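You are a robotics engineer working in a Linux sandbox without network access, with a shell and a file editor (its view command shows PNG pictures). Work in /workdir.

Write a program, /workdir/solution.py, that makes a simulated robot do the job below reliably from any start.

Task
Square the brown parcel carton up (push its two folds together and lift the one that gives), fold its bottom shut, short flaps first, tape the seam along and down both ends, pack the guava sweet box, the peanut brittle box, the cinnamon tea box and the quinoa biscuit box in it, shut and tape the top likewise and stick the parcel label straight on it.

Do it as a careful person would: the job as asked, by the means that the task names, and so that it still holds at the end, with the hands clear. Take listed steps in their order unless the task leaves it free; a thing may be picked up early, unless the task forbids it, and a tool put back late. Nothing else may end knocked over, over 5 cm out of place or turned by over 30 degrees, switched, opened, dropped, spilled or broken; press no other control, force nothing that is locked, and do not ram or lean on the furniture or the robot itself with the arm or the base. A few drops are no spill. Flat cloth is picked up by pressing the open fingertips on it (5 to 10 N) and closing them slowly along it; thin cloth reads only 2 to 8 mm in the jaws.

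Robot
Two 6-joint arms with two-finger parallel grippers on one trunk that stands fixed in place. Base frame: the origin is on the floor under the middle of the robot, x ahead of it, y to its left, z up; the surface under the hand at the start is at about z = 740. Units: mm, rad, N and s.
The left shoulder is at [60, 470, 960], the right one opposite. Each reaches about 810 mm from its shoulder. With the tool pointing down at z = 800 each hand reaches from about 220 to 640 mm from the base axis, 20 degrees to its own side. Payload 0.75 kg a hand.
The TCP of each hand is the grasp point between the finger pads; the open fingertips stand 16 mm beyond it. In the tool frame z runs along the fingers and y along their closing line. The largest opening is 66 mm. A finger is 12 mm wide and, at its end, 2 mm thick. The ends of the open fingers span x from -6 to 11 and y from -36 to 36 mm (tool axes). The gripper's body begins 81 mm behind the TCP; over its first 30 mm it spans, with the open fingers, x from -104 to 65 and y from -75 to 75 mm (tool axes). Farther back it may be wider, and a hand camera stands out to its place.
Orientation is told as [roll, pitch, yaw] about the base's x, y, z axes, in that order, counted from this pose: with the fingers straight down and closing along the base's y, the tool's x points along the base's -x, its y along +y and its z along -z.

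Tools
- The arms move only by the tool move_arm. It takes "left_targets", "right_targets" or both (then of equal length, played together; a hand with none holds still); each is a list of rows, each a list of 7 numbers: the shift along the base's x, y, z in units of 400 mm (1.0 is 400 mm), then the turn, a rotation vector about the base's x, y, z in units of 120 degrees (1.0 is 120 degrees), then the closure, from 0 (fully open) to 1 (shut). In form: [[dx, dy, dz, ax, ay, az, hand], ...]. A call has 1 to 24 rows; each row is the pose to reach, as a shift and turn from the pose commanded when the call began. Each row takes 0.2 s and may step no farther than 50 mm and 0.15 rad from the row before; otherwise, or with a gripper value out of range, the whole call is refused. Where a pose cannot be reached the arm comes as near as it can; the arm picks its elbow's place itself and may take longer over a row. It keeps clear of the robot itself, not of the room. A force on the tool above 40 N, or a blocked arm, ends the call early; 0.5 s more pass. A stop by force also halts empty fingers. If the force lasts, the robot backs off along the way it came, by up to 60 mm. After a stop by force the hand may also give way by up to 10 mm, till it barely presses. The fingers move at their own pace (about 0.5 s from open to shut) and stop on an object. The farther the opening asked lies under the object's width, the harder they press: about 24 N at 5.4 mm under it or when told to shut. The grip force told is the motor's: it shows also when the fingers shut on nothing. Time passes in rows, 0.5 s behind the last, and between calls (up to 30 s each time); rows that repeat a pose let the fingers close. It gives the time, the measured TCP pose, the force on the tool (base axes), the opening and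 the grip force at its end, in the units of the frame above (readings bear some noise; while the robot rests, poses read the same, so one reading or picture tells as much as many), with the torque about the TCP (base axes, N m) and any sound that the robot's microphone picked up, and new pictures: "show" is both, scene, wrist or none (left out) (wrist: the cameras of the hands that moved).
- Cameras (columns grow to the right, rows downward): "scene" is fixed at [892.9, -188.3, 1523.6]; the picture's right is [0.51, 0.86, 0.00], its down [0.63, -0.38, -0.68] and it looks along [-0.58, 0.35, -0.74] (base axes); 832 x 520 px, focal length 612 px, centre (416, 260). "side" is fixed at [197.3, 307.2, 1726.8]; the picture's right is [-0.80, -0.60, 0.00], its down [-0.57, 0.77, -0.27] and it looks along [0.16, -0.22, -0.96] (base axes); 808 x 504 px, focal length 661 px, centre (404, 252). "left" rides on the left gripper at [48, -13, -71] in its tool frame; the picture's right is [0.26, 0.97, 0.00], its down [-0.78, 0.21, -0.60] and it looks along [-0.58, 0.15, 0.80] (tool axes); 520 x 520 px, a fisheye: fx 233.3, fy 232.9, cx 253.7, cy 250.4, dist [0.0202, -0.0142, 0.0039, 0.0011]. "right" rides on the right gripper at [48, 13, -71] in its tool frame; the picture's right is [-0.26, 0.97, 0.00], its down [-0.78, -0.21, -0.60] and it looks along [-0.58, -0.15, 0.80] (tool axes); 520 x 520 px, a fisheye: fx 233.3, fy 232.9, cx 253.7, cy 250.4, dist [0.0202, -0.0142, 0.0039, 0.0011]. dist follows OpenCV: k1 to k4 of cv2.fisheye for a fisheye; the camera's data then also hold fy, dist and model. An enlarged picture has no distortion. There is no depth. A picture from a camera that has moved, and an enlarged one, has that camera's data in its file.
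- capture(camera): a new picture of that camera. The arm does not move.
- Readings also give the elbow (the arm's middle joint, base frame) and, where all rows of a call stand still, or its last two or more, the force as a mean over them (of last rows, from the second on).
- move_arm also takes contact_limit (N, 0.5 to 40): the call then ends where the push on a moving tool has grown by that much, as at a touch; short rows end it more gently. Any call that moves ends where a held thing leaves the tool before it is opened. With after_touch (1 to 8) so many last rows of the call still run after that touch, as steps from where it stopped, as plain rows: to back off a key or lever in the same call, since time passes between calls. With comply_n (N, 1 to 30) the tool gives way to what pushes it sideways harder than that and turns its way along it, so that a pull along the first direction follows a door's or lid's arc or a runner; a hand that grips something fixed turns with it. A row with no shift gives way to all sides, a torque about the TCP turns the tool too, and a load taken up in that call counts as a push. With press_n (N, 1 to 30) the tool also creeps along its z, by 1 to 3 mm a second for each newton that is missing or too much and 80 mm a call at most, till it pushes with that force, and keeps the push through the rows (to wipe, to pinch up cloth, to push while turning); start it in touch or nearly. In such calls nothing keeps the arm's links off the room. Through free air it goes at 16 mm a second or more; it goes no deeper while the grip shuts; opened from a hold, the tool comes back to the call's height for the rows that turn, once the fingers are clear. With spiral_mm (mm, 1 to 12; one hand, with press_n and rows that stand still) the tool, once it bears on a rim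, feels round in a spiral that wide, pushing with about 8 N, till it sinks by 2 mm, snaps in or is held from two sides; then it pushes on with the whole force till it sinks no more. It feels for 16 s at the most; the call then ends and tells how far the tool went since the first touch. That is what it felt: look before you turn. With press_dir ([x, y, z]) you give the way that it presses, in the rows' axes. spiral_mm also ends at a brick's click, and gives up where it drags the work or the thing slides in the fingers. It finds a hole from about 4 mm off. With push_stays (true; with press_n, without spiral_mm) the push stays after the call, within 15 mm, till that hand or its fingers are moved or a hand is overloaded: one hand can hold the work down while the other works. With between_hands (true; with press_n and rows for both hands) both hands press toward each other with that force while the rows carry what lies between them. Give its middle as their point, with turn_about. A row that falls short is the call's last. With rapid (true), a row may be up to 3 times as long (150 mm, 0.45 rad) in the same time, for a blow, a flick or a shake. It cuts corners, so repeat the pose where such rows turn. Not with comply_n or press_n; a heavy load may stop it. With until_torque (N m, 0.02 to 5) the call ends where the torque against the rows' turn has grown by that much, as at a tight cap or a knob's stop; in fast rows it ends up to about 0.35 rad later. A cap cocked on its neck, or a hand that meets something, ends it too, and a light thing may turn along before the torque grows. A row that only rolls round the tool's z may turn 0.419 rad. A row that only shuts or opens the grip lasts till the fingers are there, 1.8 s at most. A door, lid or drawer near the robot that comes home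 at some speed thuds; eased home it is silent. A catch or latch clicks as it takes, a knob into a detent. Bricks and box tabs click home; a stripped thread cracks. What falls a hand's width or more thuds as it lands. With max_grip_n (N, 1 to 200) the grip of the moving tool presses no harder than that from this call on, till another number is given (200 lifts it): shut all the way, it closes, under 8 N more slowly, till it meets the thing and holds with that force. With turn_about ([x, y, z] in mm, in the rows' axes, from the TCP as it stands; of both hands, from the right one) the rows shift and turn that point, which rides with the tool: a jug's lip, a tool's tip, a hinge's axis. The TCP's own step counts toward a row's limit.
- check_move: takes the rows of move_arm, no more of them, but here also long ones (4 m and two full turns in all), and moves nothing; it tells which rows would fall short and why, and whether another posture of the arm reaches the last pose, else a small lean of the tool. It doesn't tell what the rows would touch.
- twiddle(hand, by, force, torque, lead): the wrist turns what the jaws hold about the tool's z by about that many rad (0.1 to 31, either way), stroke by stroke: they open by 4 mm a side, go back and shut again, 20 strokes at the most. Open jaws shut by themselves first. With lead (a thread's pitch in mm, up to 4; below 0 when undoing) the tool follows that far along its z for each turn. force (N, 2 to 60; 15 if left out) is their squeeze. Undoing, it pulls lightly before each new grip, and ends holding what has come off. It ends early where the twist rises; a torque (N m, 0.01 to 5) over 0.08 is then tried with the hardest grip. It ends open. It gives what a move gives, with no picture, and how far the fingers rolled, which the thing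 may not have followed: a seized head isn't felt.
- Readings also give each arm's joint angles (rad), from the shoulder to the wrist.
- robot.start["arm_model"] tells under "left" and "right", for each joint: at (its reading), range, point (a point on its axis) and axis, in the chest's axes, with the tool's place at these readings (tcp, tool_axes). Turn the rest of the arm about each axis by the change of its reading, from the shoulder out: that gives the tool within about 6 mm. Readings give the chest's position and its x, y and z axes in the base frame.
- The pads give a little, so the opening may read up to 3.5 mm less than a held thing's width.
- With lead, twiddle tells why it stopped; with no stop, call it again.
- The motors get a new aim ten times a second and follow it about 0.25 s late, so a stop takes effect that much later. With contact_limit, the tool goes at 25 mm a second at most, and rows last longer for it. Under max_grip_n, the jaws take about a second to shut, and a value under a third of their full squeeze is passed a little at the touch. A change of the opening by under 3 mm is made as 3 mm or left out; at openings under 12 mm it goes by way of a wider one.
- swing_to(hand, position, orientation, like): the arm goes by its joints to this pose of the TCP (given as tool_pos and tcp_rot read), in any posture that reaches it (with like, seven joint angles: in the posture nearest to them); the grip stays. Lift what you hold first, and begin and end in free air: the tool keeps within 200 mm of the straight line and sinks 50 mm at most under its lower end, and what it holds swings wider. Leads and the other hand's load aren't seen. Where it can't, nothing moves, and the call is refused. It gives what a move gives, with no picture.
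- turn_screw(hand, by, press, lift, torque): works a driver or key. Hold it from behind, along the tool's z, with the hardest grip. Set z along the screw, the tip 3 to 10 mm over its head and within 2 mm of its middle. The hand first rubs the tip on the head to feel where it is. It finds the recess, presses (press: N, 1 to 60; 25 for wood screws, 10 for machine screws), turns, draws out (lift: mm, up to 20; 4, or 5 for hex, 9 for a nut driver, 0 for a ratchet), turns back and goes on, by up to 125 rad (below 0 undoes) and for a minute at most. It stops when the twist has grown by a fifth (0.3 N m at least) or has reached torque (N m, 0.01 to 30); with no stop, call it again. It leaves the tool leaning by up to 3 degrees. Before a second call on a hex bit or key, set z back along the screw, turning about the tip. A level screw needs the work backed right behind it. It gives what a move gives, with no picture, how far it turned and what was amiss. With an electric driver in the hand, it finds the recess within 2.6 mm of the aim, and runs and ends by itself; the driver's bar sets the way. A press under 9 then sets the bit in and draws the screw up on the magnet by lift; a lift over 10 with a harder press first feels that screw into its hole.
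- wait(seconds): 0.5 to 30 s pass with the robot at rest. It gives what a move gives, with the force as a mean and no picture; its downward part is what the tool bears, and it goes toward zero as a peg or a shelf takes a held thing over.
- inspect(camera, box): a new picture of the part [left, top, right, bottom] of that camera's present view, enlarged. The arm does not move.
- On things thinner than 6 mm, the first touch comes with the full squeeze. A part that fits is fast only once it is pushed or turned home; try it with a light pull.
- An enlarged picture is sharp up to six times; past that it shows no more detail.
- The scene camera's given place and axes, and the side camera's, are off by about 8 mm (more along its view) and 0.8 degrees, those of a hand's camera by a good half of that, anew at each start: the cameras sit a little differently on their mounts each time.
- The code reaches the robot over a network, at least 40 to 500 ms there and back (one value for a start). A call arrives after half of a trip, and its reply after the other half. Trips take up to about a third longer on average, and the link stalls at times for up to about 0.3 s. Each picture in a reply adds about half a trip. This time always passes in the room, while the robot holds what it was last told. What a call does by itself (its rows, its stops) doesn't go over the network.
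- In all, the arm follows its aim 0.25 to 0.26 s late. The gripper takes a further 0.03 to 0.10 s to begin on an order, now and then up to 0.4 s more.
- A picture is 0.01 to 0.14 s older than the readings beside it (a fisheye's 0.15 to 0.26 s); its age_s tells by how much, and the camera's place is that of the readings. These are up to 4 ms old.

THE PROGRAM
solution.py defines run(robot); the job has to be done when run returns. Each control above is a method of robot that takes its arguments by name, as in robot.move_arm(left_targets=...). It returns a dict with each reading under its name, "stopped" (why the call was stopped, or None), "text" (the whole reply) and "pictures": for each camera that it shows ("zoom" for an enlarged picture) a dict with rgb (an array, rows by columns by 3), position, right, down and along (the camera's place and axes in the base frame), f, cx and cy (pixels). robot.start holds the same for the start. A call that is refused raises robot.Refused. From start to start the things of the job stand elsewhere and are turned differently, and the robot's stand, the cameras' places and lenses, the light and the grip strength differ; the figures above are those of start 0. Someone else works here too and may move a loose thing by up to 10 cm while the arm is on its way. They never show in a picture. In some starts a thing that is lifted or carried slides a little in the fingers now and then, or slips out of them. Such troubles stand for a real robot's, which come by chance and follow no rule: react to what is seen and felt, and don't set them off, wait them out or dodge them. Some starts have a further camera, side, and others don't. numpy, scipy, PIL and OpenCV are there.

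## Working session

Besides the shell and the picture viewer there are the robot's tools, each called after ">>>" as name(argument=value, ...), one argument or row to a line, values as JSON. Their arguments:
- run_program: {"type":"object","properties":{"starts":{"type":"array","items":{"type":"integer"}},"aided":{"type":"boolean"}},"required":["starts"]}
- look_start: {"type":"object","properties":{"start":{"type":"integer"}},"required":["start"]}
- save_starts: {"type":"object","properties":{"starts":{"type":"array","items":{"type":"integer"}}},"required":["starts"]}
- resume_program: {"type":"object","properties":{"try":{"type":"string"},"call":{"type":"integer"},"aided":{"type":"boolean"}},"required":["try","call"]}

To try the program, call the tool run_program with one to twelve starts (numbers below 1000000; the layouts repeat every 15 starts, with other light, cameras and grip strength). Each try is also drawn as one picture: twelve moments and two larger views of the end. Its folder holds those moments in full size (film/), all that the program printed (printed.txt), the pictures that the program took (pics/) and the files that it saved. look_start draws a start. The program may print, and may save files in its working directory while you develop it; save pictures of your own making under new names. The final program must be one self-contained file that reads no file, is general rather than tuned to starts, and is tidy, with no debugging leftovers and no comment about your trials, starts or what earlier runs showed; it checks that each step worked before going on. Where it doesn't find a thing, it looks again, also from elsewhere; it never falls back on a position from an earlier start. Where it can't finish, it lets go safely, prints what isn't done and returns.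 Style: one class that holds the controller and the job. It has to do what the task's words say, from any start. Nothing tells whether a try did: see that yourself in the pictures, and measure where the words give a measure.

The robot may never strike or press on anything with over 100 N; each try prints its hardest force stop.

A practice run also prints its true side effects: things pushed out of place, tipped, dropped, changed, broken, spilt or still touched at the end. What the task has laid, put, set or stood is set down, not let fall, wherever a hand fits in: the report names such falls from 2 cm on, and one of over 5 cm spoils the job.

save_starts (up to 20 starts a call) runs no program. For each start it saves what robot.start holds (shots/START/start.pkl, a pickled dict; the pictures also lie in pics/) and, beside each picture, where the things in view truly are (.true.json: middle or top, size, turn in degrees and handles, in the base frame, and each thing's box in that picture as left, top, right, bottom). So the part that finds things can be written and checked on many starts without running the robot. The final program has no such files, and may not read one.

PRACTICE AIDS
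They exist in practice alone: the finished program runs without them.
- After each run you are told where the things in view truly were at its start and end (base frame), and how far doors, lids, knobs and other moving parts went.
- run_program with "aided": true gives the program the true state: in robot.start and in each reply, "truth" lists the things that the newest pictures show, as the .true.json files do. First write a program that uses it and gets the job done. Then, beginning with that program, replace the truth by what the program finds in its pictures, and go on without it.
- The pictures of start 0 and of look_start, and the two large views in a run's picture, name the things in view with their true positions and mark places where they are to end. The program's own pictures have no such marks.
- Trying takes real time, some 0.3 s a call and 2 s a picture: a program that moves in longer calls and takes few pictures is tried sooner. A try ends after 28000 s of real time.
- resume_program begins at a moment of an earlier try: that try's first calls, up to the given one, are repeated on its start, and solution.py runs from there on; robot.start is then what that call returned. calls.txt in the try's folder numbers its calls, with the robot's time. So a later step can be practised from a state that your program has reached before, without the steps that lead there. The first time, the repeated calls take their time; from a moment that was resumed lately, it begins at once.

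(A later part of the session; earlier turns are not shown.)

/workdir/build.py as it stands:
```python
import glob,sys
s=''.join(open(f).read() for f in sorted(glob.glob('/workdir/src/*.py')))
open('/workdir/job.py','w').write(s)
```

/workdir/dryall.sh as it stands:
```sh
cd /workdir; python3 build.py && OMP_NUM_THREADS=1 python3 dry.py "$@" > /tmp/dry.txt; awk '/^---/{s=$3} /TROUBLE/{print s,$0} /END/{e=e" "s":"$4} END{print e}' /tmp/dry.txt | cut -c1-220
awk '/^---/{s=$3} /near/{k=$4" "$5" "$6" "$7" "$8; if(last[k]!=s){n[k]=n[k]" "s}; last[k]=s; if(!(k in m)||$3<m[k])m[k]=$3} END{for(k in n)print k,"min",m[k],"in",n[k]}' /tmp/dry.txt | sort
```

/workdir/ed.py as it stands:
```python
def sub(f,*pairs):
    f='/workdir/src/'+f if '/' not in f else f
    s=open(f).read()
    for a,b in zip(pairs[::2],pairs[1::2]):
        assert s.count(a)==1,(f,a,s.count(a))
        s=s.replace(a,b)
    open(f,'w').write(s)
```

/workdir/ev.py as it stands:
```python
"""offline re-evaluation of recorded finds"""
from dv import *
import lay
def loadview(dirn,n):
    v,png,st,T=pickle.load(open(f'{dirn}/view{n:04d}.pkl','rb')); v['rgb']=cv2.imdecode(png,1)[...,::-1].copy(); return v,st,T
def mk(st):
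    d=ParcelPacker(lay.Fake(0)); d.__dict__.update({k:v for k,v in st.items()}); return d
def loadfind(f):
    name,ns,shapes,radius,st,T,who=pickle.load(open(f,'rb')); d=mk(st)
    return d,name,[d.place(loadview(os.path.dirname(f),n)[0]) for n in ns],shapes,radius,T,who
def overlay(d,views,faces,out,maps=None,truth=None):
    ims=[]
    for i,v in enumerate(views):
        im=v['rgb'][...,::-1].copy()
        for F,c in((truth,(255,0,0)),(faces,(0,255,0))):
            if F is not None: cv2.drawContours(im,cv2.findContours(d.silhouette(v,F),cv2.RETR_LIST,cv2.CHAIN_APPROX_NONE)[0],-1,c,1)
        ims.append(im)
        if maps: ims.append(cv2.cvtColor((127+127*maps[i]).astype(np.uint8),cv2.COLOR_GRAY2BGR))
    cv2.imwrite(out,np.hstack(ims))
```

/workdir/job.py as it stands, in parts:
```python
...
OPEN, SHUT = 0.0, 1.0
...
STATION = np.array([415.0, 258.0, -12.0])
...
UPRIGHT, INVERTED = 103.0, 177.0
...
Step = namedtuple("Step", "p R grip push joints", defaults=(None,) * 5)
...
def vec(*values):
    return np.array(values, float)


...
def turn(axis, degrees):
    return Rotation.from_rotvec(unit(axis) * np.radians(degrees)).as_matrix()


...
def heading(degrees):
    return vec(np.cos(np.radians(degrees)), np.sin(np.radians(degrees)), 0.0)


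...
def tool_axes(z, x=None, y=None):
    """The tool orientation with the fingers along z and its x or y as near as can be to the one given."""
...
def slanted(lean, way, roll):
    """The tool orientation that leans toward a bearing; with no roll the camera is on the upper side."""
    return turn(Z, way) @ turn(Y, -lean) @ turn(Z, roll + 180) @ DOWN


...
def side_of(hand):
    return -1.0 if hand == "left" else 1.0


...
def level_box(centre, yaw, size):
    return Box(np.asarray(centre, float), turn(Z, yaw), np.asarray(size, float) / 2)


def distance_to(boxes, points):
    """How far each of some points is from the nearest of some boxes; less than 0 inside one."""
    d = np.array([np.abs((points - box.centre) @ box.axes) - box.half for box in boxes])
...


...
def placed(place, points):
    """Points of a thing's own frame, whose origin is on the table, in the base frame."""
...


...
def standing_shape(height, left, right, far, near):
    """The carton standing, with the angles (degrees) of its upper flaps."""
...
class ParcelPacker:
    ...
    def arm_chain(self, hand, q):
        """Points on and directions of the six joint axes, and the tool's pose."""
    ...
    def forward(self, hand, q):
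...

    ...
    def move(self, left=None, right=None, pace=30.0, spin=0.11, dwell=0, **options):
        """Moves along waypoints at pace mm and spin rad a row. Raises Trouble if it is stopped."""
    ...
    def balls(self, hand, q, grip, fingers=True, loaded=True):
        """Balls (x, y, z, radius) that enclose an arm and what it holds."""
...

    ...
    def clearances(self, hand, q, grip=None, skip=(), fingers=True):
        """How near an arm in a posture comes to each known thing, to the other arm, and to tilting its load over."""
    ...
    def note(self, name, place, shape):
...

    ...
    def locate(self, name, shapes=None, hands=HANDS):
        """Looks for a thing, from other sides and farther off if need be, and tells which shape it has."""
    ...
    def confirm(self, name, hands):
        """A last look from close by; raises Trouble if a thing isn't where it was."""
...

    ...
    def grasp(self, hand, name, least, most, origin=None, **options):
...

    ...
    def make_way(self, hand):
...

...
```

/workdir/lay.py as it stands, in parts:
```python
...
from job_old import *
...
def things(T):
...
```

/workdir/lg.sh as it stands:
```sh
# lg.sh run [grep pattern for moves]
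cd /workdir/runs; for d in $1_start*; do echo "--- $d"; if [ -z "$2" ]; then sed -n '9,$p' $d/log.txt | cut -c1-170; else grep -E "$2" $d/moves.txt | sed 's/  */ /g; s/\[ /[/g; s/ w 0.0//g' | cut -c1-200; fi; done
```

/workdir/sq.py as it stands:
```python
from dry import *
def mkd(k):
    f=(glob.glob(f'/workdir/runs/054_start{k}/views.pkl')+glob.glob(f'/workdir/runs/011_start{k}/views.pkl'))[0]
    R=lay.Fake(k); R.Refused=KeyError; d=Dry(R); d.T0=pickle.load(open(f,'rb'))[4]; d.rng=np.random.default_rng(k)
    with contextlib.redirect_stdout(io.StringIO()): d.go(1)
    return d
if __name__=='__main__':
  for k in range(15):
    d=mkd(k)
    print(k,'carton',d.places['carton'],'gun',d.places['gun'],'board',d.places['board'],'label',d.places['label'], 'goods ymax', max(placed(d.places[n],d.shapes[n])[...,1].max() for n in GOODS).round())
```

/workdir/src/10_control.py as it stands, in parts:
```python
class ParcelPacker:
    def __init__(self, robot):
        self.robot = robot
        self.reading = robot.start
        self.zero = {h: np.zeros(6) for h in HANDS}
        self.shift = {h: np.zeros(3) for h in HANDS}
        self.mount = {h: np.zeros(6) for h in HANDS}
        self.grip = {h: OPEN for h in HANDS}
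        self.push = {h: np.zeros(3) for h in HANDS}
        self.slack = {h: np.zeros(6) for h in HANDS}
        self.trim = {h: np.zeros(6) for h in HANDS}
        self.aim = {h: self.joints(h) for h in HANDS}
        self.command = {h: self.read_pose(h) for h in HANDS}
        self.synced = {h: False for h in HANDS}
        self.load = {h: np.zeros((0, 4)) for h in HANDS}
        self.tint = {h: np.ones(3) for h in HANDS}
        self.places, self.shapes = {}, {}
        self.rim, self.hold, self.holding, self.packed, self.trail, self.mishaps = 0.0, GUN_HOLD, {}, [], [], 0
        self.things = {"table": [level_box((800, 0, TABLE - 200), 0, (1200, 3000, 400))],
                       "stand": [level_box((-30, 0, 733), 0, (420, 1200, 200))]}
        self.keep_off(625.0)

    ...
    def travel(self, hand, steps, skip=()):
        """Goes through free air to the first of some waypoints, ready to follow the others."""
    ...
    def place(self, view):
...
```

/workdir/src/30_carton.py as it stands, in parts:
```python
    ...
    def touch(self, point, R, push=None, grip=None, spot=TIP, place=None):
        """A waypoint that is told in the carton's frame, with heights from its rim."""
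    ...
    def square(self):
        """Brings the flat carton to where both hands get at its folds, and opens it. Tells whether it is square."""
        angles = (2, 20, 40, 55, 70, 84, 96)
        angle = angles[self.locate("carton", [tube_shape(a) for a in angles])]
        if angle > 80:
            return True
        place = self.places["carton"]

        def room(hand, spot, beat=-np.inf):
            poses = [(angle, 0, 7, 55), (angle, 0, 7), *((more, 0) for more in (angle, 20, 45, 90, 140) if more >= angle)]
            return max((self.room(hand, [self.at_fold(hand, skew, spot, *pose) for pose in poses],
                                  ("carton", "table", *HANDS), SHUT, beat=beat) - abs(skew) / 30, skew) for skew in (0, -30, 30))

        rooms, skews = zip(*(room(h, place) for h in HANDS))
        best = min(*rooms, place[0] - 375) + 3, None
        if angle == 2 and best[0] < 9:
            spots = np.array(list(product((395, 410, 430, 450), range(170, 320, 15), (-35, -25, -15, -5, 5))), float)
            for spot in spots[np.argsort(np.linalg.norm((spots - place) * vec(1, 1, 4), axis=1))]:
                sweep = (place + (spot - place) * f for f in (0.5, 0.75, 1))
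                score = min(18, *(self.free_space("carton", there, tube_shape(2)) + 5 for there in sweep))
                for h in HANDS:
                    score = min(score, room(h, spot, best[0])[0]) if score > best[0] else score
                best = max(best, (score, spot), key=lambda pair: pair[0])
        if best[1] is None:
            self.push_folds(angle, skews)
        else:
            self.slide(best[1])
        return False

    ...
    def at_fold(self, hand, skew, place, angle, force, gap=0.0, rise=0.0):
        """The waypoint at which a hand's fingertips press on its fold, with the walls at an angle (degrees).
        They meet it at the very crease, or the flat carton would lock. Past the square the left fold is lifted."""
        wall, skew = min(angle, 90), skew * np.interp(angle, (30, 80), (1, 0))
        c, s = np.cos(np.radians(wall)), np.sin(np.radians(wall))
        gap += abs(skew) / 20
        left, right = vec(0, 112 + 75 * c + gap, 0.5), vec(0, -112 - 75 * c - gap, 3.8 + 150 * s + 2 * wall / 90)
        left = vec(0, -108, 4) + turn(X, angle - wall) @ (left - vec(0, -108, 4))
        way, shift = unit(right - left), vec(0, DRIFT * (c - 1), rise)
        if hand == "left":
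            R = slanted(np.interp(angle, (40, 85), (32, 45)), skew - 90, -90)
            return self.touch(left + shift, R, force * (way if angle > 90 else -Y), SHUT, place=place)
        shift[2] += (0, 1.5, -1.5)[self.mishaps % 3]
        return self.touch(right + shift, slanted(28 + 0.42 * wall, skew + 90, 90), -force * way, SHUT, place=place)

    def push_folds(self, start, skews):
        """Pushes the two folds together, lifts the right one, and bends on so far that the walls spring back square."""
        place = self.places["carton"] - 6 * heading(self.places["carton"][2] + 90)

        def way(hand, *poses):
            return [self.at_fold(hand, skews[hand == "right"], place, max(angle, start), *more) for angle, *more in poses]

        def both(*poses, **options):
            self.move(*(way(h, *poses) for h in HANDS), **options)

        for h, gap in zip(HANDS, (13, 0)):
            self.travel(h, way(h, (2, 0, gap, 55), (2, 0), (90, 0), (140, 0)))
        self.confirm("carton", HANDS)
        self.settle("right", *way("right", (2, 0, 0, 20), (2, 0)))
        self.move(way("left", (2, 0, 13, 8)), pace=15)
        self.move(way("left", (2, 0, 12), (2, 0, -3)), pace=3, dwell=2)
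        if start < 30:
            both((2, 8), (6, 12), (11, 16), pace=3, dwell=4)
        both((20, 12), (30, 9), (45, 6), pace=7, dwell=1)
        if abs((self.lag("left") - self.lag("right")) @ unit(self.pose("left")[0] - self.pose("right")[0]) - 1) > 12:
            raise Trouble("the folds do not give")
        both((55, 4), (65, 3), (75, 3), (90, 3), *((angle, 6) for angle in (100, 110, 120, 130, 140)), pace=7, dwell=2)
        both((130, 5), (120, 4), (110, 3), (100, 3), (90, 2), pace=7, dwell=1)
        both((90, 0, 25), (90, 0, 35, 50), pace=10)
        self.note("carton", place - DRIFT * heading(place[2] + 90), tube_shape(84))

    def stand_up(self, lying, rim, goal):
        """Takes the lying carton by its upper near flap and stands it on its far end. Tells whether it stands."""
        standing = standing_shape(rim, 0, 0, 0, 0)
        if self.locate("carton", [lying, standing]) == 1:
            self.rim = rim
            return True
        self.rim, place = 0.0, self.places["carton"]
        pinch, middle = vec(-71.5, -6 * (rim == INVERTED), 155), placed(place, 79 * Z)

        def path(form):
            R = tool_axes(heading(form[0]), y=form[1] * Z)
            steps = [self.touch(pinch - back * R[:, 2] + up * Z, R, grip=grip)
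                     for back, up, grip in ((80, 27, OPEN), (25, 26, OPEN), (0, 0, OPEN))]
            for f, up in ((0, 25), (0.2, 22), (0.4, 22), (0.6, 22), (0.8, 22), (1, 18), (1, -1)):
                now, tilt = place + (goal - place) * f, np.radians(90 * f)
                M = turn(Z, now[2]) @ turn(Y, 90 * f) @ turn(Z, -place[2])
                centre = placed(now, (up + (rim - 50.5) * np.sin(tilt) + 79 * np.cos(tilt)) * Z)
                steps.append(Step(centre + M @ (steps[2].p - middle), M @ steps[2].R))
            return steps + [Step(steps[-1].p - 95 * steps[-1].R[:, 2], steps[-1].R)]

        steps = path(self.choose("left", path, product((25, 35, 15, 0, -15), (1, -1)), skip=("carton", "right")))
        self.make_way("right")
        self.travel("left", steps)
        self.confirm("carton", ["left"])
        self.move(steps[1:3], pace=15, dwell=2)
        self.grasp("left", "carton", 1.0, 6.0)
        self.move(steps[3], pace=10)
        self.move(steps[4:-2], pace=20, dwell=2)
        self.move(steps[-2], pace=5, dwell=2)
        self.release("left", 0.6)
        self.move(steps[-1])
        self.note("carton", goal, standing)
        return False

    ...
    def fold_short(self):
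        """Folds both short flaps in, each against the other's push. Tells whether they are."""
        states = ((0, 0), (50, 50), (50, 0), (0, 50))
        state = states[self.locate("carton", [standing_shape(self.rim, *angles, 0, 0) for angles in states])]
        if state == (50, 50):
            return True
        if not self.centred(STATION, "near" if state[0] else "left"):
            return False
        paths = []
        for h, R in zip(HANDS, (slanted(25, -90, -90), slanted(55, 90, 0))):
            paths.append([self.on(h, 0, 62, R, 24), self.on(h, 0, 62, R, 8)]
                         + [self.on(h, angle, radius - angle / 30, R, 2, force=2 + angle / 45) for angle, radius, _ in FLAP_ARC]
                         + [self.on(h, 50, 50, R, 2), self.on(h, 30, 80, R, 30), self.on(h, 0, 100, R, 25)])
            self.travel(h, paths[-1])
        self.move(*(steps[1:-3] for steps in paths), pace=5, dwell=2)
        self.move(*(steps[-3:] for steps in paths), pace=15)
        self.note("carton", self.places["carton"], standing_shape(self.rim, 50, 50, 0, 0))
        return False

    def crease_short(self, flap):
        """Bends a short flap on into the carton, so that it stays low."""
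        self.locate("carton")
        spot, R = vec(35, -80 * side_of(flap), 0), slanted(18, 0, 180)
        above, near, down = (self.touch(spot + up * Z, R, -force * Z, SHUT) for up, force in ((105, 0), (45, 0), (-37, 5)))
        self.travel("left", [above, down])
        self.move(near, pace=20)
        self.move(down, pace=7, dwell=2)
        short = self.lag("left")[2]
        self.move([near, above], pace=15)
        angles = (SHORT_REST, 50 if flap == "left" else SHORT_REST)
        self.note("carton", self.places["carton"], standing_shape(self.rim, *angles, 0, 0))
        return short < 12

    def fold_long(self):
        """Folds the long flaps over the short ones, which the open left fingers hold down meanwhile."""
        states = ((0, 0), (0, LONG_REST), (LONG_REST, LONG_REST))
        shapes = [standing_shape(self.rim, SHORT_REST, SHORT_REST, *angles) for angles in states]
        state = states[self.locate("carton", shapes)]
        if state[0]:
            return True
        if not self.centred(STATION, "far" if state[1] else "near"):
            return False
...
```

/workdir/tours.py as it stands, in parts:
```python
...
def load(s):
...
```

```bash
cd /workdir/runs && for s in 0 2 5; do tail -2 057_start$s/calls.txt | cut -c1-600; tail -1 057_start$s/moves.txt | cut -c1-200; done; cd ..; python3 - <<'EOF'
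from ev import *
import pickle
def jl(dn):
    f=open(dn+'/jl.pkl','rb'); L=[]
    while True:
        try: L.append(pickle.load(f))
        except EOFError: return L
for s,n in((0,85),(2,82),(5,85)):
    dn=f'runs/057_start{s}'; v,st,T=loadview(dn,n); d=mk(st); L=jl(dn); e=L[-1]
    q=e[-1][-1]; print(s,'aim',np.round(q,2).tolist(),'got',np.round(e[6],2).tolist(),d.forward('left',q)[0],d.forward('left',e[6])[0],d.forward('left',q)[1][:,2].round(2).tolist(),[round(d.clearances('left',x)['stand']) for x in e[-1]])
EOF
```

```text
87 234.3 s move_arm
88 237.5 s move_arm
88 travel 616 | l [-146.7   11.4  206.1] lag [0. 0. 0.] F [0.5 1.2 2.8] w 66.0 
84 187.1 s move_arm
85 190.1 s move_arm
85 travel 616 | l [-150.3  -11.5  185.9] lag [0. 0. 0.] F [-0.7  2.   3.2] w 66.0 
88 195.6 s move_arm
89 198.7 s move_arm
89 travel 616 | l [-151.5  -11.1  190. ] lag [0. 0. 0.] F [ 0.5  1.4 -0.2] w 65.5 Traceback (most recent call last):
  File "<stdin>", line 9, in <module>
  File "/workdir/ev.py", line 5, in loadview
    v,png,st,T=pickle.load(open(f'{dirn}/view{n:04d}.pkl','rb')); v['rgb']=cv2.imdecode(png,1)[...,::-1].copy(); return v,st,T
                           ~~~~^^^^^^^^^^^^^^^^^^^^^^^^^^^^^^^^
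FileNotFoundError: [Errno 2] No such file or directory: 'runs/057_start0/view0085.pkl'
```

```bash
cd /workdir; cat >> ev.py <<'EOF'
def jl(dn):
    f=open(dn+'/jl.pkl','rb'); L=[]
    while True:
        try: L.append(pickle.load(f))
        except EOFError: return L
def laststate(dn,before=9999):
    n=max(int(f[-8:-4]) for f in glob.glob(dn+'/view*.pkl') if int(f[-8:-4])<=before); return mk(loadview(dn,n)[1])
EOF
python3 - <<'EOF'
from ev import *
for s in(0,2,5):
    dn=f'runs/057_start{s}'; d=laststate(dn); L=jl(dn); e=L[-1]
    q=e[-1][-1]; print(s,'aim',np.round(q,2).tolist(),'got',np.round(e[6],2).tolist(),d.forward('left',q)[0],d.forward('left',e[6])[0],d.forward('left',q)[1][:,2].round(2).tolist(),[round(d.clearances('left',x)['stand']) for x in e[-1]])
    for x in(q,e[6]):
        B=d.balls('left',x,0); g=distance_to(d.things['stand'],B[:,:3])-B[:,3]; i=g.argmin(); print(g[i].round(),B[i],d.arm_chain('left',x)[0][[2,3]].tolist())
EOF
```

```text
0 aim [-0.4, 0.45, 3.02, 1.82, 1.65, -1.89] got [-0.38, 0.18, 3.03, 1.82, 1.59, -1.64] [270.7 345.1 922. ] [270.9 341.5 946.1] [0.62, -0.79, -0.0] [77, 74, 70, 65, 61, 58, 54, 52, 49, 46, 43, 33, 23, 23, 23]
23.0 [211.5 409.3 864.   21. ] [[235.38367263516943, 539.989003130675, 1206.3211942461544], [147.39456577259477, 502.31440192552583, 922.0000000000001]]
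44.0 [213.9 407.6 888.2  21. ] [[171.745798738598, 510.3015267909727, 1245.5615868719306], [152.78780724056637, 502.62608157265186, 946.2595954000042]]
2 aim [1.65, 0.4, 2.96, -1.94, 1.65, 1.77] got [1.66, 0.35, 2.94, -1.95, 1.63, 1.72] [229.  275.8 922. ] [227.7 270.4 926. ] [0.89, -0.45, -0.0] [94, 89, 84, 80, 76, 73, 70, 66, 63, 60, 35, 10, 10, 10]
10.0 [148.  308.4 864.   21. ] [[45.11059825986968, 302.75652193221475, 1215.4340677643713], [50.185323115126494, 364.9714320655403, 922.0]]
14.0 [152.9 315.5 867.9  21. ] [[45.09410680337925, 313.5652372793095, 1222.3426439587831], [49.16193238906254, 360.20824914932984, 926.0186958231361]]
5 aim [1.86, 0.36, 2.97, -1.7, 1.6, 1.76] got [1.86, 0.3, 2.96, -1.7, 1.59, 1.69] [218.7 290.8 922. ] [216.6 286.2 929.9] [0.91, -0.41, -0.0] [83, 80, 77, 75, 72, 69, 67, 64, 62, 60, 35, 10, 10, 10]
10.0 [136.3 319.8 864.   21. ] [[19.892501656202555, 317.1932309617988, 1216.4841658231408], [36.13169377048828, 372.1055676351212, 922.0]]
17.0 [140.3 327.9 871.5  21. ] [[24.30383391575085, 334.5529635069562, 1226.8768211545255], [34.462505570819474, 368.3084784657323, 928.9550753888423]]
```

```bash
cd /workdir; python3 - <<'EOF'
from ed import sub
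sub('10_control.py','''"stand": [level_box((-30, 0, 733), 0, (420, 1200, 200))]}''','''"stand": [level_box((-30, 0, 733), 0, (420, 1200, 200))],
                       "shoulders": [level_box((60, y, 900), 0, (170, 170, 170)) for y in (470, -470)]}''')
sub('30_carton.py','''            both((2, 8), (6, 12), (11, 16), pace=3, dwell=4)
''','''            both((2, 4), (2, 8), (2, 12), (2, 16), dwell=4)
            both((6, 16), (11, 16), pace=3, dwell=1)
''','3.8 + 150 * s + 2 * wall / 90','2.8 + 150 * s + 3 * wall / 90','(0, 1.5, -1.5)','(0, -1.5, 1.5)')
s=open('src/30_carton.py').read()
a=s.index('        self.rim, place = 0.0, self.places["carton"]\n        pinch, middle'); b=s.index('        self.make_way("right")\n        self.travel("left", steps)\n        self.confirm("carton", ["left"])')
s=s[:a]+'''        self.rim = 0.0
        steps = self.raising(self.places["carton"], rim, goal)
'''+s[b:]
s=s.replace('''    def stand_up(self''','''    def raising(self, place, rim, goal):
        """The waypoints with which the left hand stands the lying carton up."""
        pinch, middle = vec(-71.5, -6 * (rim == INVERTED), 155), placed(place, 79 * Z)

        def path(form):
            R = tool_axes(heading(form[0]), y=form[1] * Z)
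            steps = [self.touch(pinch - back * R[:, 2] + up * Z, R, grip=OPEN, place=place)
                     for back, up in ((66 / R[0, 2], 27), (25, 26), (0, 0))]
            for f, up in ((0, 25), (0.2, 22), (0.4, 22), (0.6, 22), (0.8, 22), (1, 18), (1, -1)):
                now, tilt = place + (goal - place) * f, np.radians(90 * f)
                M = turn(Z, now[2]) @ turn(Y, 90 * f) @ turn(Z, -place[2])
                centre = placed(now, (up + (rim - 50.5) * np.sin(tilt) + 79 * np.cos(tilt)) * Z)
                steps.append(Step(centre + M @ (steps[2].p - middle), M @ steps[2].R))
            return steps + [Step(steps[-1].p - 95 * steps[-1].R[:, 2], steps[-1].R)]

        return path(self.choose("left", path, product((25, 35, 15, 0, -15, 45), (1, -1)), skip=("carton", "right")))

    def stand_up(self''')
open('src/30_carton.py','w').write(s)
EOF
python3 build.py; cat > su.py <<'EOF'
from sq import *
d=mkd(13)
def choose(hand,path,forms,enough=15.,**m):
    b=max((d.room(hand,path(f),**m),f) for f in forms); raise KeyError(b)
d.choose=choose
for yaw in(-35,-25,-15,-5,5):
    print('yaw',yaw)
    for x in(370,385,400,415,430):
        o=''
        for y in(140,180,220,260):
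            try: d.raising(vec(x,y,yaw),INVERTED,STATION)
            except KeyError as e: b=e.args[0]; o+=f'{max(b[0],-99):5.0f} {b[1][0]:3d},{b[1][1]:2d} |'
        print(' ',x,o)
EOF
python3 su.py
```

```text
yaw -35
  370    10   0, 1 |    4  15, 1 |    2  25, 1 |   -1  25, 1 |
  385    10   0, 1 |   10  15, 1 |    6  25, 1 |    6  25, 1 |
  400    13   0, 1 |   10  15, 1 |    6  25, 1 |    6  25, 1 |
  415    16   0, 1 |   11  15, 1 |    6  25, 1 |    6  25, 1 |
  430    18  15, 1 |   18  15, 1 |    9 -15,-1 |    9 -15,-1 |
yaw -25
  370     6 -15, 1 |    3   0, 1 |   -1  25, 1 |   -1  25, 1 |
  385    10   0, 1 |   10   0, 1 |    7  15, 1 |    7  15, 1 |
  400    10   0, 1 |   10   0, 1 |   10  15, 1 |   10  15, 1 |
  415    12   0, 1 |   12   0, 1 |   10  15, 1 |   10  15, 1 |
  430    19   0, 1 |   19   0, 1 |   12  15, 1 |   12  15, 1 |
yaw -15
  370     3 -15, 1 |    3 -15, 1 |   -3   0, 1 |   -3   0, 1 |
  385    10 -15, 1 |   10 -15, 1 |    6   0, 1 |    6   0, 1 |
  400    10  15, 1 |   10  15, 1 |   10   0, 1 |   10  15, 1 |
  415    12 -15, 1 |   12 -15, 1 |   10  15, 1 |   10  15, 1 |
  430    18 -15, 1 |   13   0, 1 |   13   0, 1 |   11  15, 1 |
yaw -5
  370    -1  25, 1 |   -1  25, 1 |   -1  25, 1 |   -1  25, 1 |
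  385     7 -15, 1 |    7 -15, 1 |    7 -15, 1 |    6  25, 1 |
  400    10  15, 1 |   10 -15, 1 |   10  15, 1 |   10  15, 1 |
  415    10  15, 1 |   10   0, 1 |   10 -15, 1 |   10  15, 1 |
  430    13 -15, 1 |   13 -15, 1 |   13 -15, 1 |   11   0, 1 |
yaw 5
  370     4  25, 1 |    4  25, 1 |    4  25, 1 |    4  25, 1 |
  385     9  15, 1 |    9  15, 1 |    9  15, 1 |    9  15, 1 |
  400    10  15, 1 |   10 -15, 1 |   10  15, 1 |   10  15, 1 |
  415    10  15, 1 |   10  15, 1 |   10  15, 1 |   10  15, 1 |
  430    13  15, 1 |   14  15, 1 |   14  15, 1 |   14  15, 1 |
```

```bash
cd /workdir; python3 - <<'EOF'
from ed import sub
sub('30_carton.py','''            steps = [self.touch(pinch - back * R[:, 2] + up * Z, R, grip=OPEN, place=place)
                     for back, up in ((66 / R[0, 2], 27), (25, 26), (0, 0))]
''','''            steps = [self.touch(pinch - back * R[:, 2] + up * Z, turn(heading(form[0] + 90), 9) @ R, grip=OPEN, place=place)
                     for back, up in ((66 / R[0, 2], 17), (25, 16), (0, 0))]
            level = self.touch(pinch, R, place=place)
''','steps.append(Step(centre + M @ (steps[2].p - middle), M @ steps[2].R))','steps.append(Step(centre + M @ (level.p - middle), M @ level.R))',
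'''        self.grasp("left", "carton", 1.0, 6.0)
        self.move(steps[3], pace=10)
''','''        self.grasp("left", "carton", 1.0, 9.0)
        self.move(steps[3], pace=6)
''')
EOF
python3 build.py;python3 su.py;  bash lg.sh 057 "crease" | tail -9; bash lg.sh 057 "stand_up|grasp|fold_short" | tail -12
```

```text
yaw -35
  370    15   0, 1 |    8  15, 1 |    6  25, 1 |    0  25, 1 |
  385    16   0, 1 |   16  15, 1 |    6  25, 1 |    6  25, 1 |
  400    17  15, 1 |   17  15, 1 |    6  25, 1 |    6  25, 1 |
  415    17  15, 1 |   17  15, 1 |    6  25, 1 |    6  25, 1 |
  430    19  15, 1 |   19  15, 1 |   10 -15,-1 |   10 -15,-1 |
yaw -25
  370     7 -15, 1 |    7   0, 1 |    3  25, 1 |    3  25, 1 |
  385    15   0, 1 |   15   0, 1 |   12  15, 1 |   12  15, 1 |
  400    17   0, 1 |   17   0, 1 |   16  15, 1 |   16  15, 1 |
  415    17   0, 1 |   17   0, 1 |   17  15, 1 |   17  15, 1 |
  430    21   0, 1 |   21   0, 1 |   17  15, 1 |   17  15, 1 |
yaw -15
  370     7 -15, 1 |    7 -15, 1 |    2   0, 1 |    2   0, 1 |
  385    16 -15, 1 |   16 -15, 1 |   11   0, 1 |   10  15, 1 |
  400    17 -15, 1 |   16   0, 1 |   16   0, 1 |   16  15, 1 |
  415    17 -15, 1 |   17   0, 1 |   17   0, 1 |   17  15, 1 |
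  430    18 -15, 1 |   17   0, 1 |   17   0, 1 |   17  15, 1 |
yaw -5
  370     3  25, 1 |    3  25, 1 |    3  25, 1 |    3  25, 1 |
  385    12 -15, 1 |   12 -15, 1 |   12 -15, 1 |   10  15, 1 |
  400    16 -15, 1 |   16 -15, 1 |   16 -15, 1 |   16  15, 1 |
  415    17   0, 1 |   17 -15, 1 |   17   0, 1 |   17  15, 1 |
  430    17 -15, 1 |   17 -15, 1 |   17 -15, 1 |   17   0, 1 |
yaw 5
  370     6  25, 1 |    6  25, 1 |    6  25, 1 |    6  25, 1 |
  385    13  15, 1 |   13  15, 1 |   13  15, 1 |   13  15, 1 |
  400    17  15, 1 |   17  15, 1 |   17  15, 1 |   17  15, 1 |
  415    17  15, 1 |   17  15, 1 |   17 -15, 1 |   17  15, 1 |
  430    18  15, 1 |   18  15, 1 |   18  15, 1 |   18  15, 1 |
197 crease_short 1137 | l [34.3 81.5 106.8] lag [-0.7 1.5 1.8] F [1.1 -0.1 -2.8] 
203 crease_short 1134 | l [35.9 79.9 45.5] lag [0.9 -0.1 0.5] F [1. -0.4 2.8] 
204 crease_short 1135 | l [51.7 80.6 -3.4] lag [15.1 0.8 33.3] F [-2.4 1.6 35.3] 
205 crease_short 1137 | l [35.2 80.4 105.2] lag [0.1 0.4 0.2] F [1. 0.3 -3.8] 
211 crease_short 1134 | l [35.5 79.5 46.1] lag [0.5 -0.5 1.1] F [0.9 -0.2 2.6] 
212 crease_short 1135 | l [50.7 81.9 -3.3] lag [14.2 2.2 33.5] F [-2.7 1.2 35.6] 
213 crease_short 1137 | l [34.3 81.1 106.4] lag [-0.7 1.2 1.4] F [0.9 -0.8 -3.8] 
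--- 057_start2
--- 057_start5
--- 057_start11
164 stand_up 1034 | l [-70.7 -5.8 155. ] lag [0.8 0.2 -0.1] F [-0.6 -1.1 2.1] w 65.8 
165 grasp 1457 | l [-70.7 -6.6 154. ] lag [0.7 -0.5 -1. ] F [-0.9 -0.6 3.1] w 2.5 
166 stand_up 1036 | l [-70.8 -5.2 180. ] lag [0.7 0.7 -0.1] F [0.6 -3.7 -5.1] w 2.5 
167 stand_up 1037 | l [82.1 -21.6 213.1] lag [-1. 2.4 -3. ] F [-5.5 5.2 -2.3] w 2.5 
168 stand_up 1038 | l [84.8 -19.5 197.2] lag [1.6 4.5 0.1] F [2.3 -0.3 6.5] w 2.5 
170 stand_up 1040 | l [75.6 -45.3 285.5] lag [0.1 2.1 -3.3] F [-7.5 7.2 -2.9] w 26.6 
182 fold_short 1123 | l [1.2 91.5 51.7] lag [1. 4.5 3.9] F [3.5 4.6 3.9] | r [4.8 -88.6 49.7] lag [4.7 -1.6 1.9] F [-4. -12.2 1.6] 
183 fold_short 1123 | l [0. 61.1 0.3] lag [0.1 -4.8 -0.2] F [2.4 -2.4 5.9] | r [1.8 -67.2 -0.9] lag [1.8 -1.1 -1.3] F [0.9 1. 5.5] 
184 fold_short 1124 | l [0.1 139.4 95.3] lag [0.1 0.3 -1.1] F [-6.5 -1.9 -2. ] | r [1. -138.9 97.2] lag [1. 0.1 0.8] F [3.9 9.5 1. ] 
--- 057_start2
--- 057_start5
```

```bash
cd /workdir; python3 - <<'EOF'
from ed import sub
s=open('src/30_carton.py').read()
a=s.index('        """Bends a short flap on into the carton'); b=s.index('    def fold_long(self):')
s=s[:a]+'''        """Bends a short flap on into the carton, so that it stays low: one finger pushes it, the other backs the wall."""
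        self.locate("carton")
        steps = [self.touch(vec(35, (width / 2 - outer) * side_of(flap), up), slanted(18, 0, 180), -force * Z, 1 - width / 66)
                 for outer, width, up, force in ((125, 55, 105, 0), (125, 55, 52, 0), (118, 55, 15, 1), (117, 55, -18, 4),
                                                 (116, 47, -25, 5), (115, 39, -30, 5), (114, 31, -34, 5))]
        self.travel("left", steps)
        self.move(steps[1], pace=20)
        self.move(steps[2:], pace=6, dwell=3)
        bent = self.lag("left")[2] < 10 and self.width("left") < 38
        self.move([steps[3], steps[2], steps[0]], pace=12)
        angles = (SHORT_REST, 45 if flap == "left" else SHORT_REST)
        self.note("carton", self.places["carton"], standing_shape(self.rim, *angles, 0, 0))
        return bent

'''+s[b:]
s=s.replace('states = ((0, 0), (50, 50), (50, 0), (0, 50))','states = ((0, 0), (45, 45), (45, 0), (0, 45))').replace('if state == (50, 50):','if all(state):').replace('standing_shape(self.rim, 50, 50, 0, 0)','standing_shape(self.rim, 45, 45, 0, 0)')
s=s.replace('''        best = min(*rooms, place[0] - 375) + 3, None
''','''        best = min(*rooms, place[0] + 0.6 * min(place[2], 0) - 378) + 3, None
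''').replace('''            spots = np.array(list(product((395, 410, 430, 450), range(170, 320, 15), (-35, -25, -15, -5, 5))), float)
''','''            spots = np.array([(x - 0.6 * min(yaw, 0), y, yaw)
                              for x, y, yaw in product((390, 405, 420, 440), range(170, 320, 10), (-33, -25, -15, -5, 5))])
''')
open('src/30_carton.py','w').write(s)
EOF
time LAST=7 bash dryall.sh; grep -E "^---|  slide|  folds" /tmp/dry.txt | awk '/^---/{printf "\n%s ",$3;next}{$1="";printf "%s;",$0}'
```

```text
0    3 TROUBLE the right hand has no room for its next move [('square', 939), ('slide', 82), ('slide', 959)]
5    3 TROUBLE the right hand has no room for its next move [('square', 939), ('slide', 82), ('slide', 959)]
6    3 TROUBLE the left hand has no room for its next move [('square', 939), ('slide', 82), ('slide', 961)]
10    3 TROUBLE the right hand has no room for its next move [('square', 939), ('slide', 82), ('slide', 959)]
11   34 TROUBLE the right hand cannot reach [333.  57. 878.] [('square', 937), ('push_folds', 83), ('push_folds', 1008)]
12    3 TROUBLE the right hand has no room for its next move [('square', 939), ('slide', 82), ('slide', 959)]
 0:1 1:4 2:4 3:4 4:4 5:1 6:1 7:4 8:4 9:4 10:1 11:1 12:1 13:4 14:4
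background left push_folds 1000  min 5 in  4
background left push_folds 1001  min 6 in  4
background left travel 617  min 5 in  4
guava sweet box right both min -1 in  1
guava sweet box right settle min -1 in  1
guava sweet box right slide min 2 in  1 11
gun left push_folds 1000  min 2 in  2 9
gun left push_folds 1001  min 1 in  2 9
label right slide 966  min 2 in  7
lim right travel 617  min 8 in  4
shoulders left both 994  min 3 in  4
shoulders left slide 967  min -3 in  7
shoulders right both 994  min 3 in  2 4
shoulders right fold_short 1131  min -7 in  1 2 3 4 7 8 9 13 14
shoulders right fold_short 1132  min -5 in  1 2 3 4 7 8 9 13 14
shoulders right settle 628  min 3 in  2 4
shoulders right slide 966  min 3 in  1 4 8 9
shoulders right slide 967  min -1 in  1 2 4 8 9 11 14
stand right slide 967  min 5 in  1
stand right slide 968  min 4 in  1 2 4
table right slide 967  min 6 in  8

0  slide [452.4 220.5 33.8] [409.8 230. -33. ];
1  slide [449.5 281.6 -0.7] [420. 240. -25.]; slide [434.8 260.8 -12.9] [420. 240. -25.]; slide [427.4 250.4 -18.9] [420. 240. -25.]; folds [423.7 245.2 -22. ] 2 (30, -30);
2  slide [382.2 232.5 -3.5] [420. 230. -25.]; slide [401.1 231.2 -14.3] [420. 230. -25.]; slide [410.5 230.6 -19.6] [420. 230. -25.]; slide [415.3 230.3 -22.3] [420. 230. -25.]; folds [417.6 230.2 -23.7] 2 (30, -30);
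3  slide [479.1 174.6 -12.2] [399. 170. -15.]; folds [399. 170. -15.] 2 (30, 0);
4  slide [461.4 252.2 -19.1] [424.8 250. -33. ]; slide [443.1 251.1 -26.1] [424.8 250. -33. ]; slide [434. 250.6 -29.5] [424.8 250. -33. ]; folds [424.8 250. -33. ] 2 (30, 0);
5  slide [452.3 313. 17.3] [409.8 260. -33. ];
6  slide [406. 254.6 31.3] [399. 190. -15.];
7  slide [421.8 207.3 38.3] [405. 190. -25.]; slide [413.4 198.7 6.6] [405. 190. -25.]; slide [409.2 194.3 -9.2] [405. 190. -25.]; folds [405. 190. -25.] 2 (30, -30);
8  slide [485.6 203.9 -29.8] [399. 190. -15.]; folds [399. 190. -15.] 2 (0, 0);
9  slide [470.9 184.3 4. ] [405. 190. -25.]; slide [438. 187.2 -10.5] [405. 190. -25.]; slide [421.5 188.6 -17.8] [405. 190. -25.]; folds [405. 190. -25.] 2 (30, -30);
10  slide [535.4 228.8 -5.9] [399. 230. -15.];
11  slide [375. 219. 2.1] [405. 230. -25.]; slide [390. 224.5 -11.4] [405. 230. -25.]; slide [397.5 227.2 -18.2] [405. 230. -25.]; folds [401.2 228.6 -21.6] 2 (30, -30);
12  slide [518.8 242. -7.2] [399. 220. -15.];
13  slide [451.6 160.8 -25. ] [399. 170. -15.]; folds [399. 170. -15.] 2 (30, 0);
14  slide [430.3 189. 2.3] [405. 200. -25.]; slide [417.7 194.5 -11.4] [405. 200. -25.]; folds [405. 200. -25.] 2 (30, -30);
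real	2m13.911s
user	4m18.397s
sys	0m0.235s
```

```bash
cd /workdir; ls; wc -l src/*.py
```

```text
__pycache__
ba.py
build.py
cal.pkl
dev.py
dry.py
dryall.sh
dv.py
dv_old.py
ed.py
ev.py
fitK.py
fitk.py
fitk2.py
fitm.py
getcal.py
job.py
job_old.py
jt.py
kin.py
lay.py
lg.sh
matches.pkl
mont.py
pics
rect.py
rt.py
runs
shots
solution.py
sq.py
sq2.py
src
src_old
src_old2
start0
su.py
t1.py
t10.py
t11.py
t12.py
t13.py
t14.py
t15.py
t16.py
t17.py
t18.py
t2.py
t3.py
t4.py
t5.py
t6.py
t7.py
t8.py
t9.py
topmap.py
tours.py
v
  288 src/00_head.py
  417 src/10_control.py
  156 src/15_sight.py
   40 src/20_survey.py
  284 src/30_carton.py
  125 src/40_tape.py
  151 src/50_pack.py
   73 src/60_run.py
 1534 total
```

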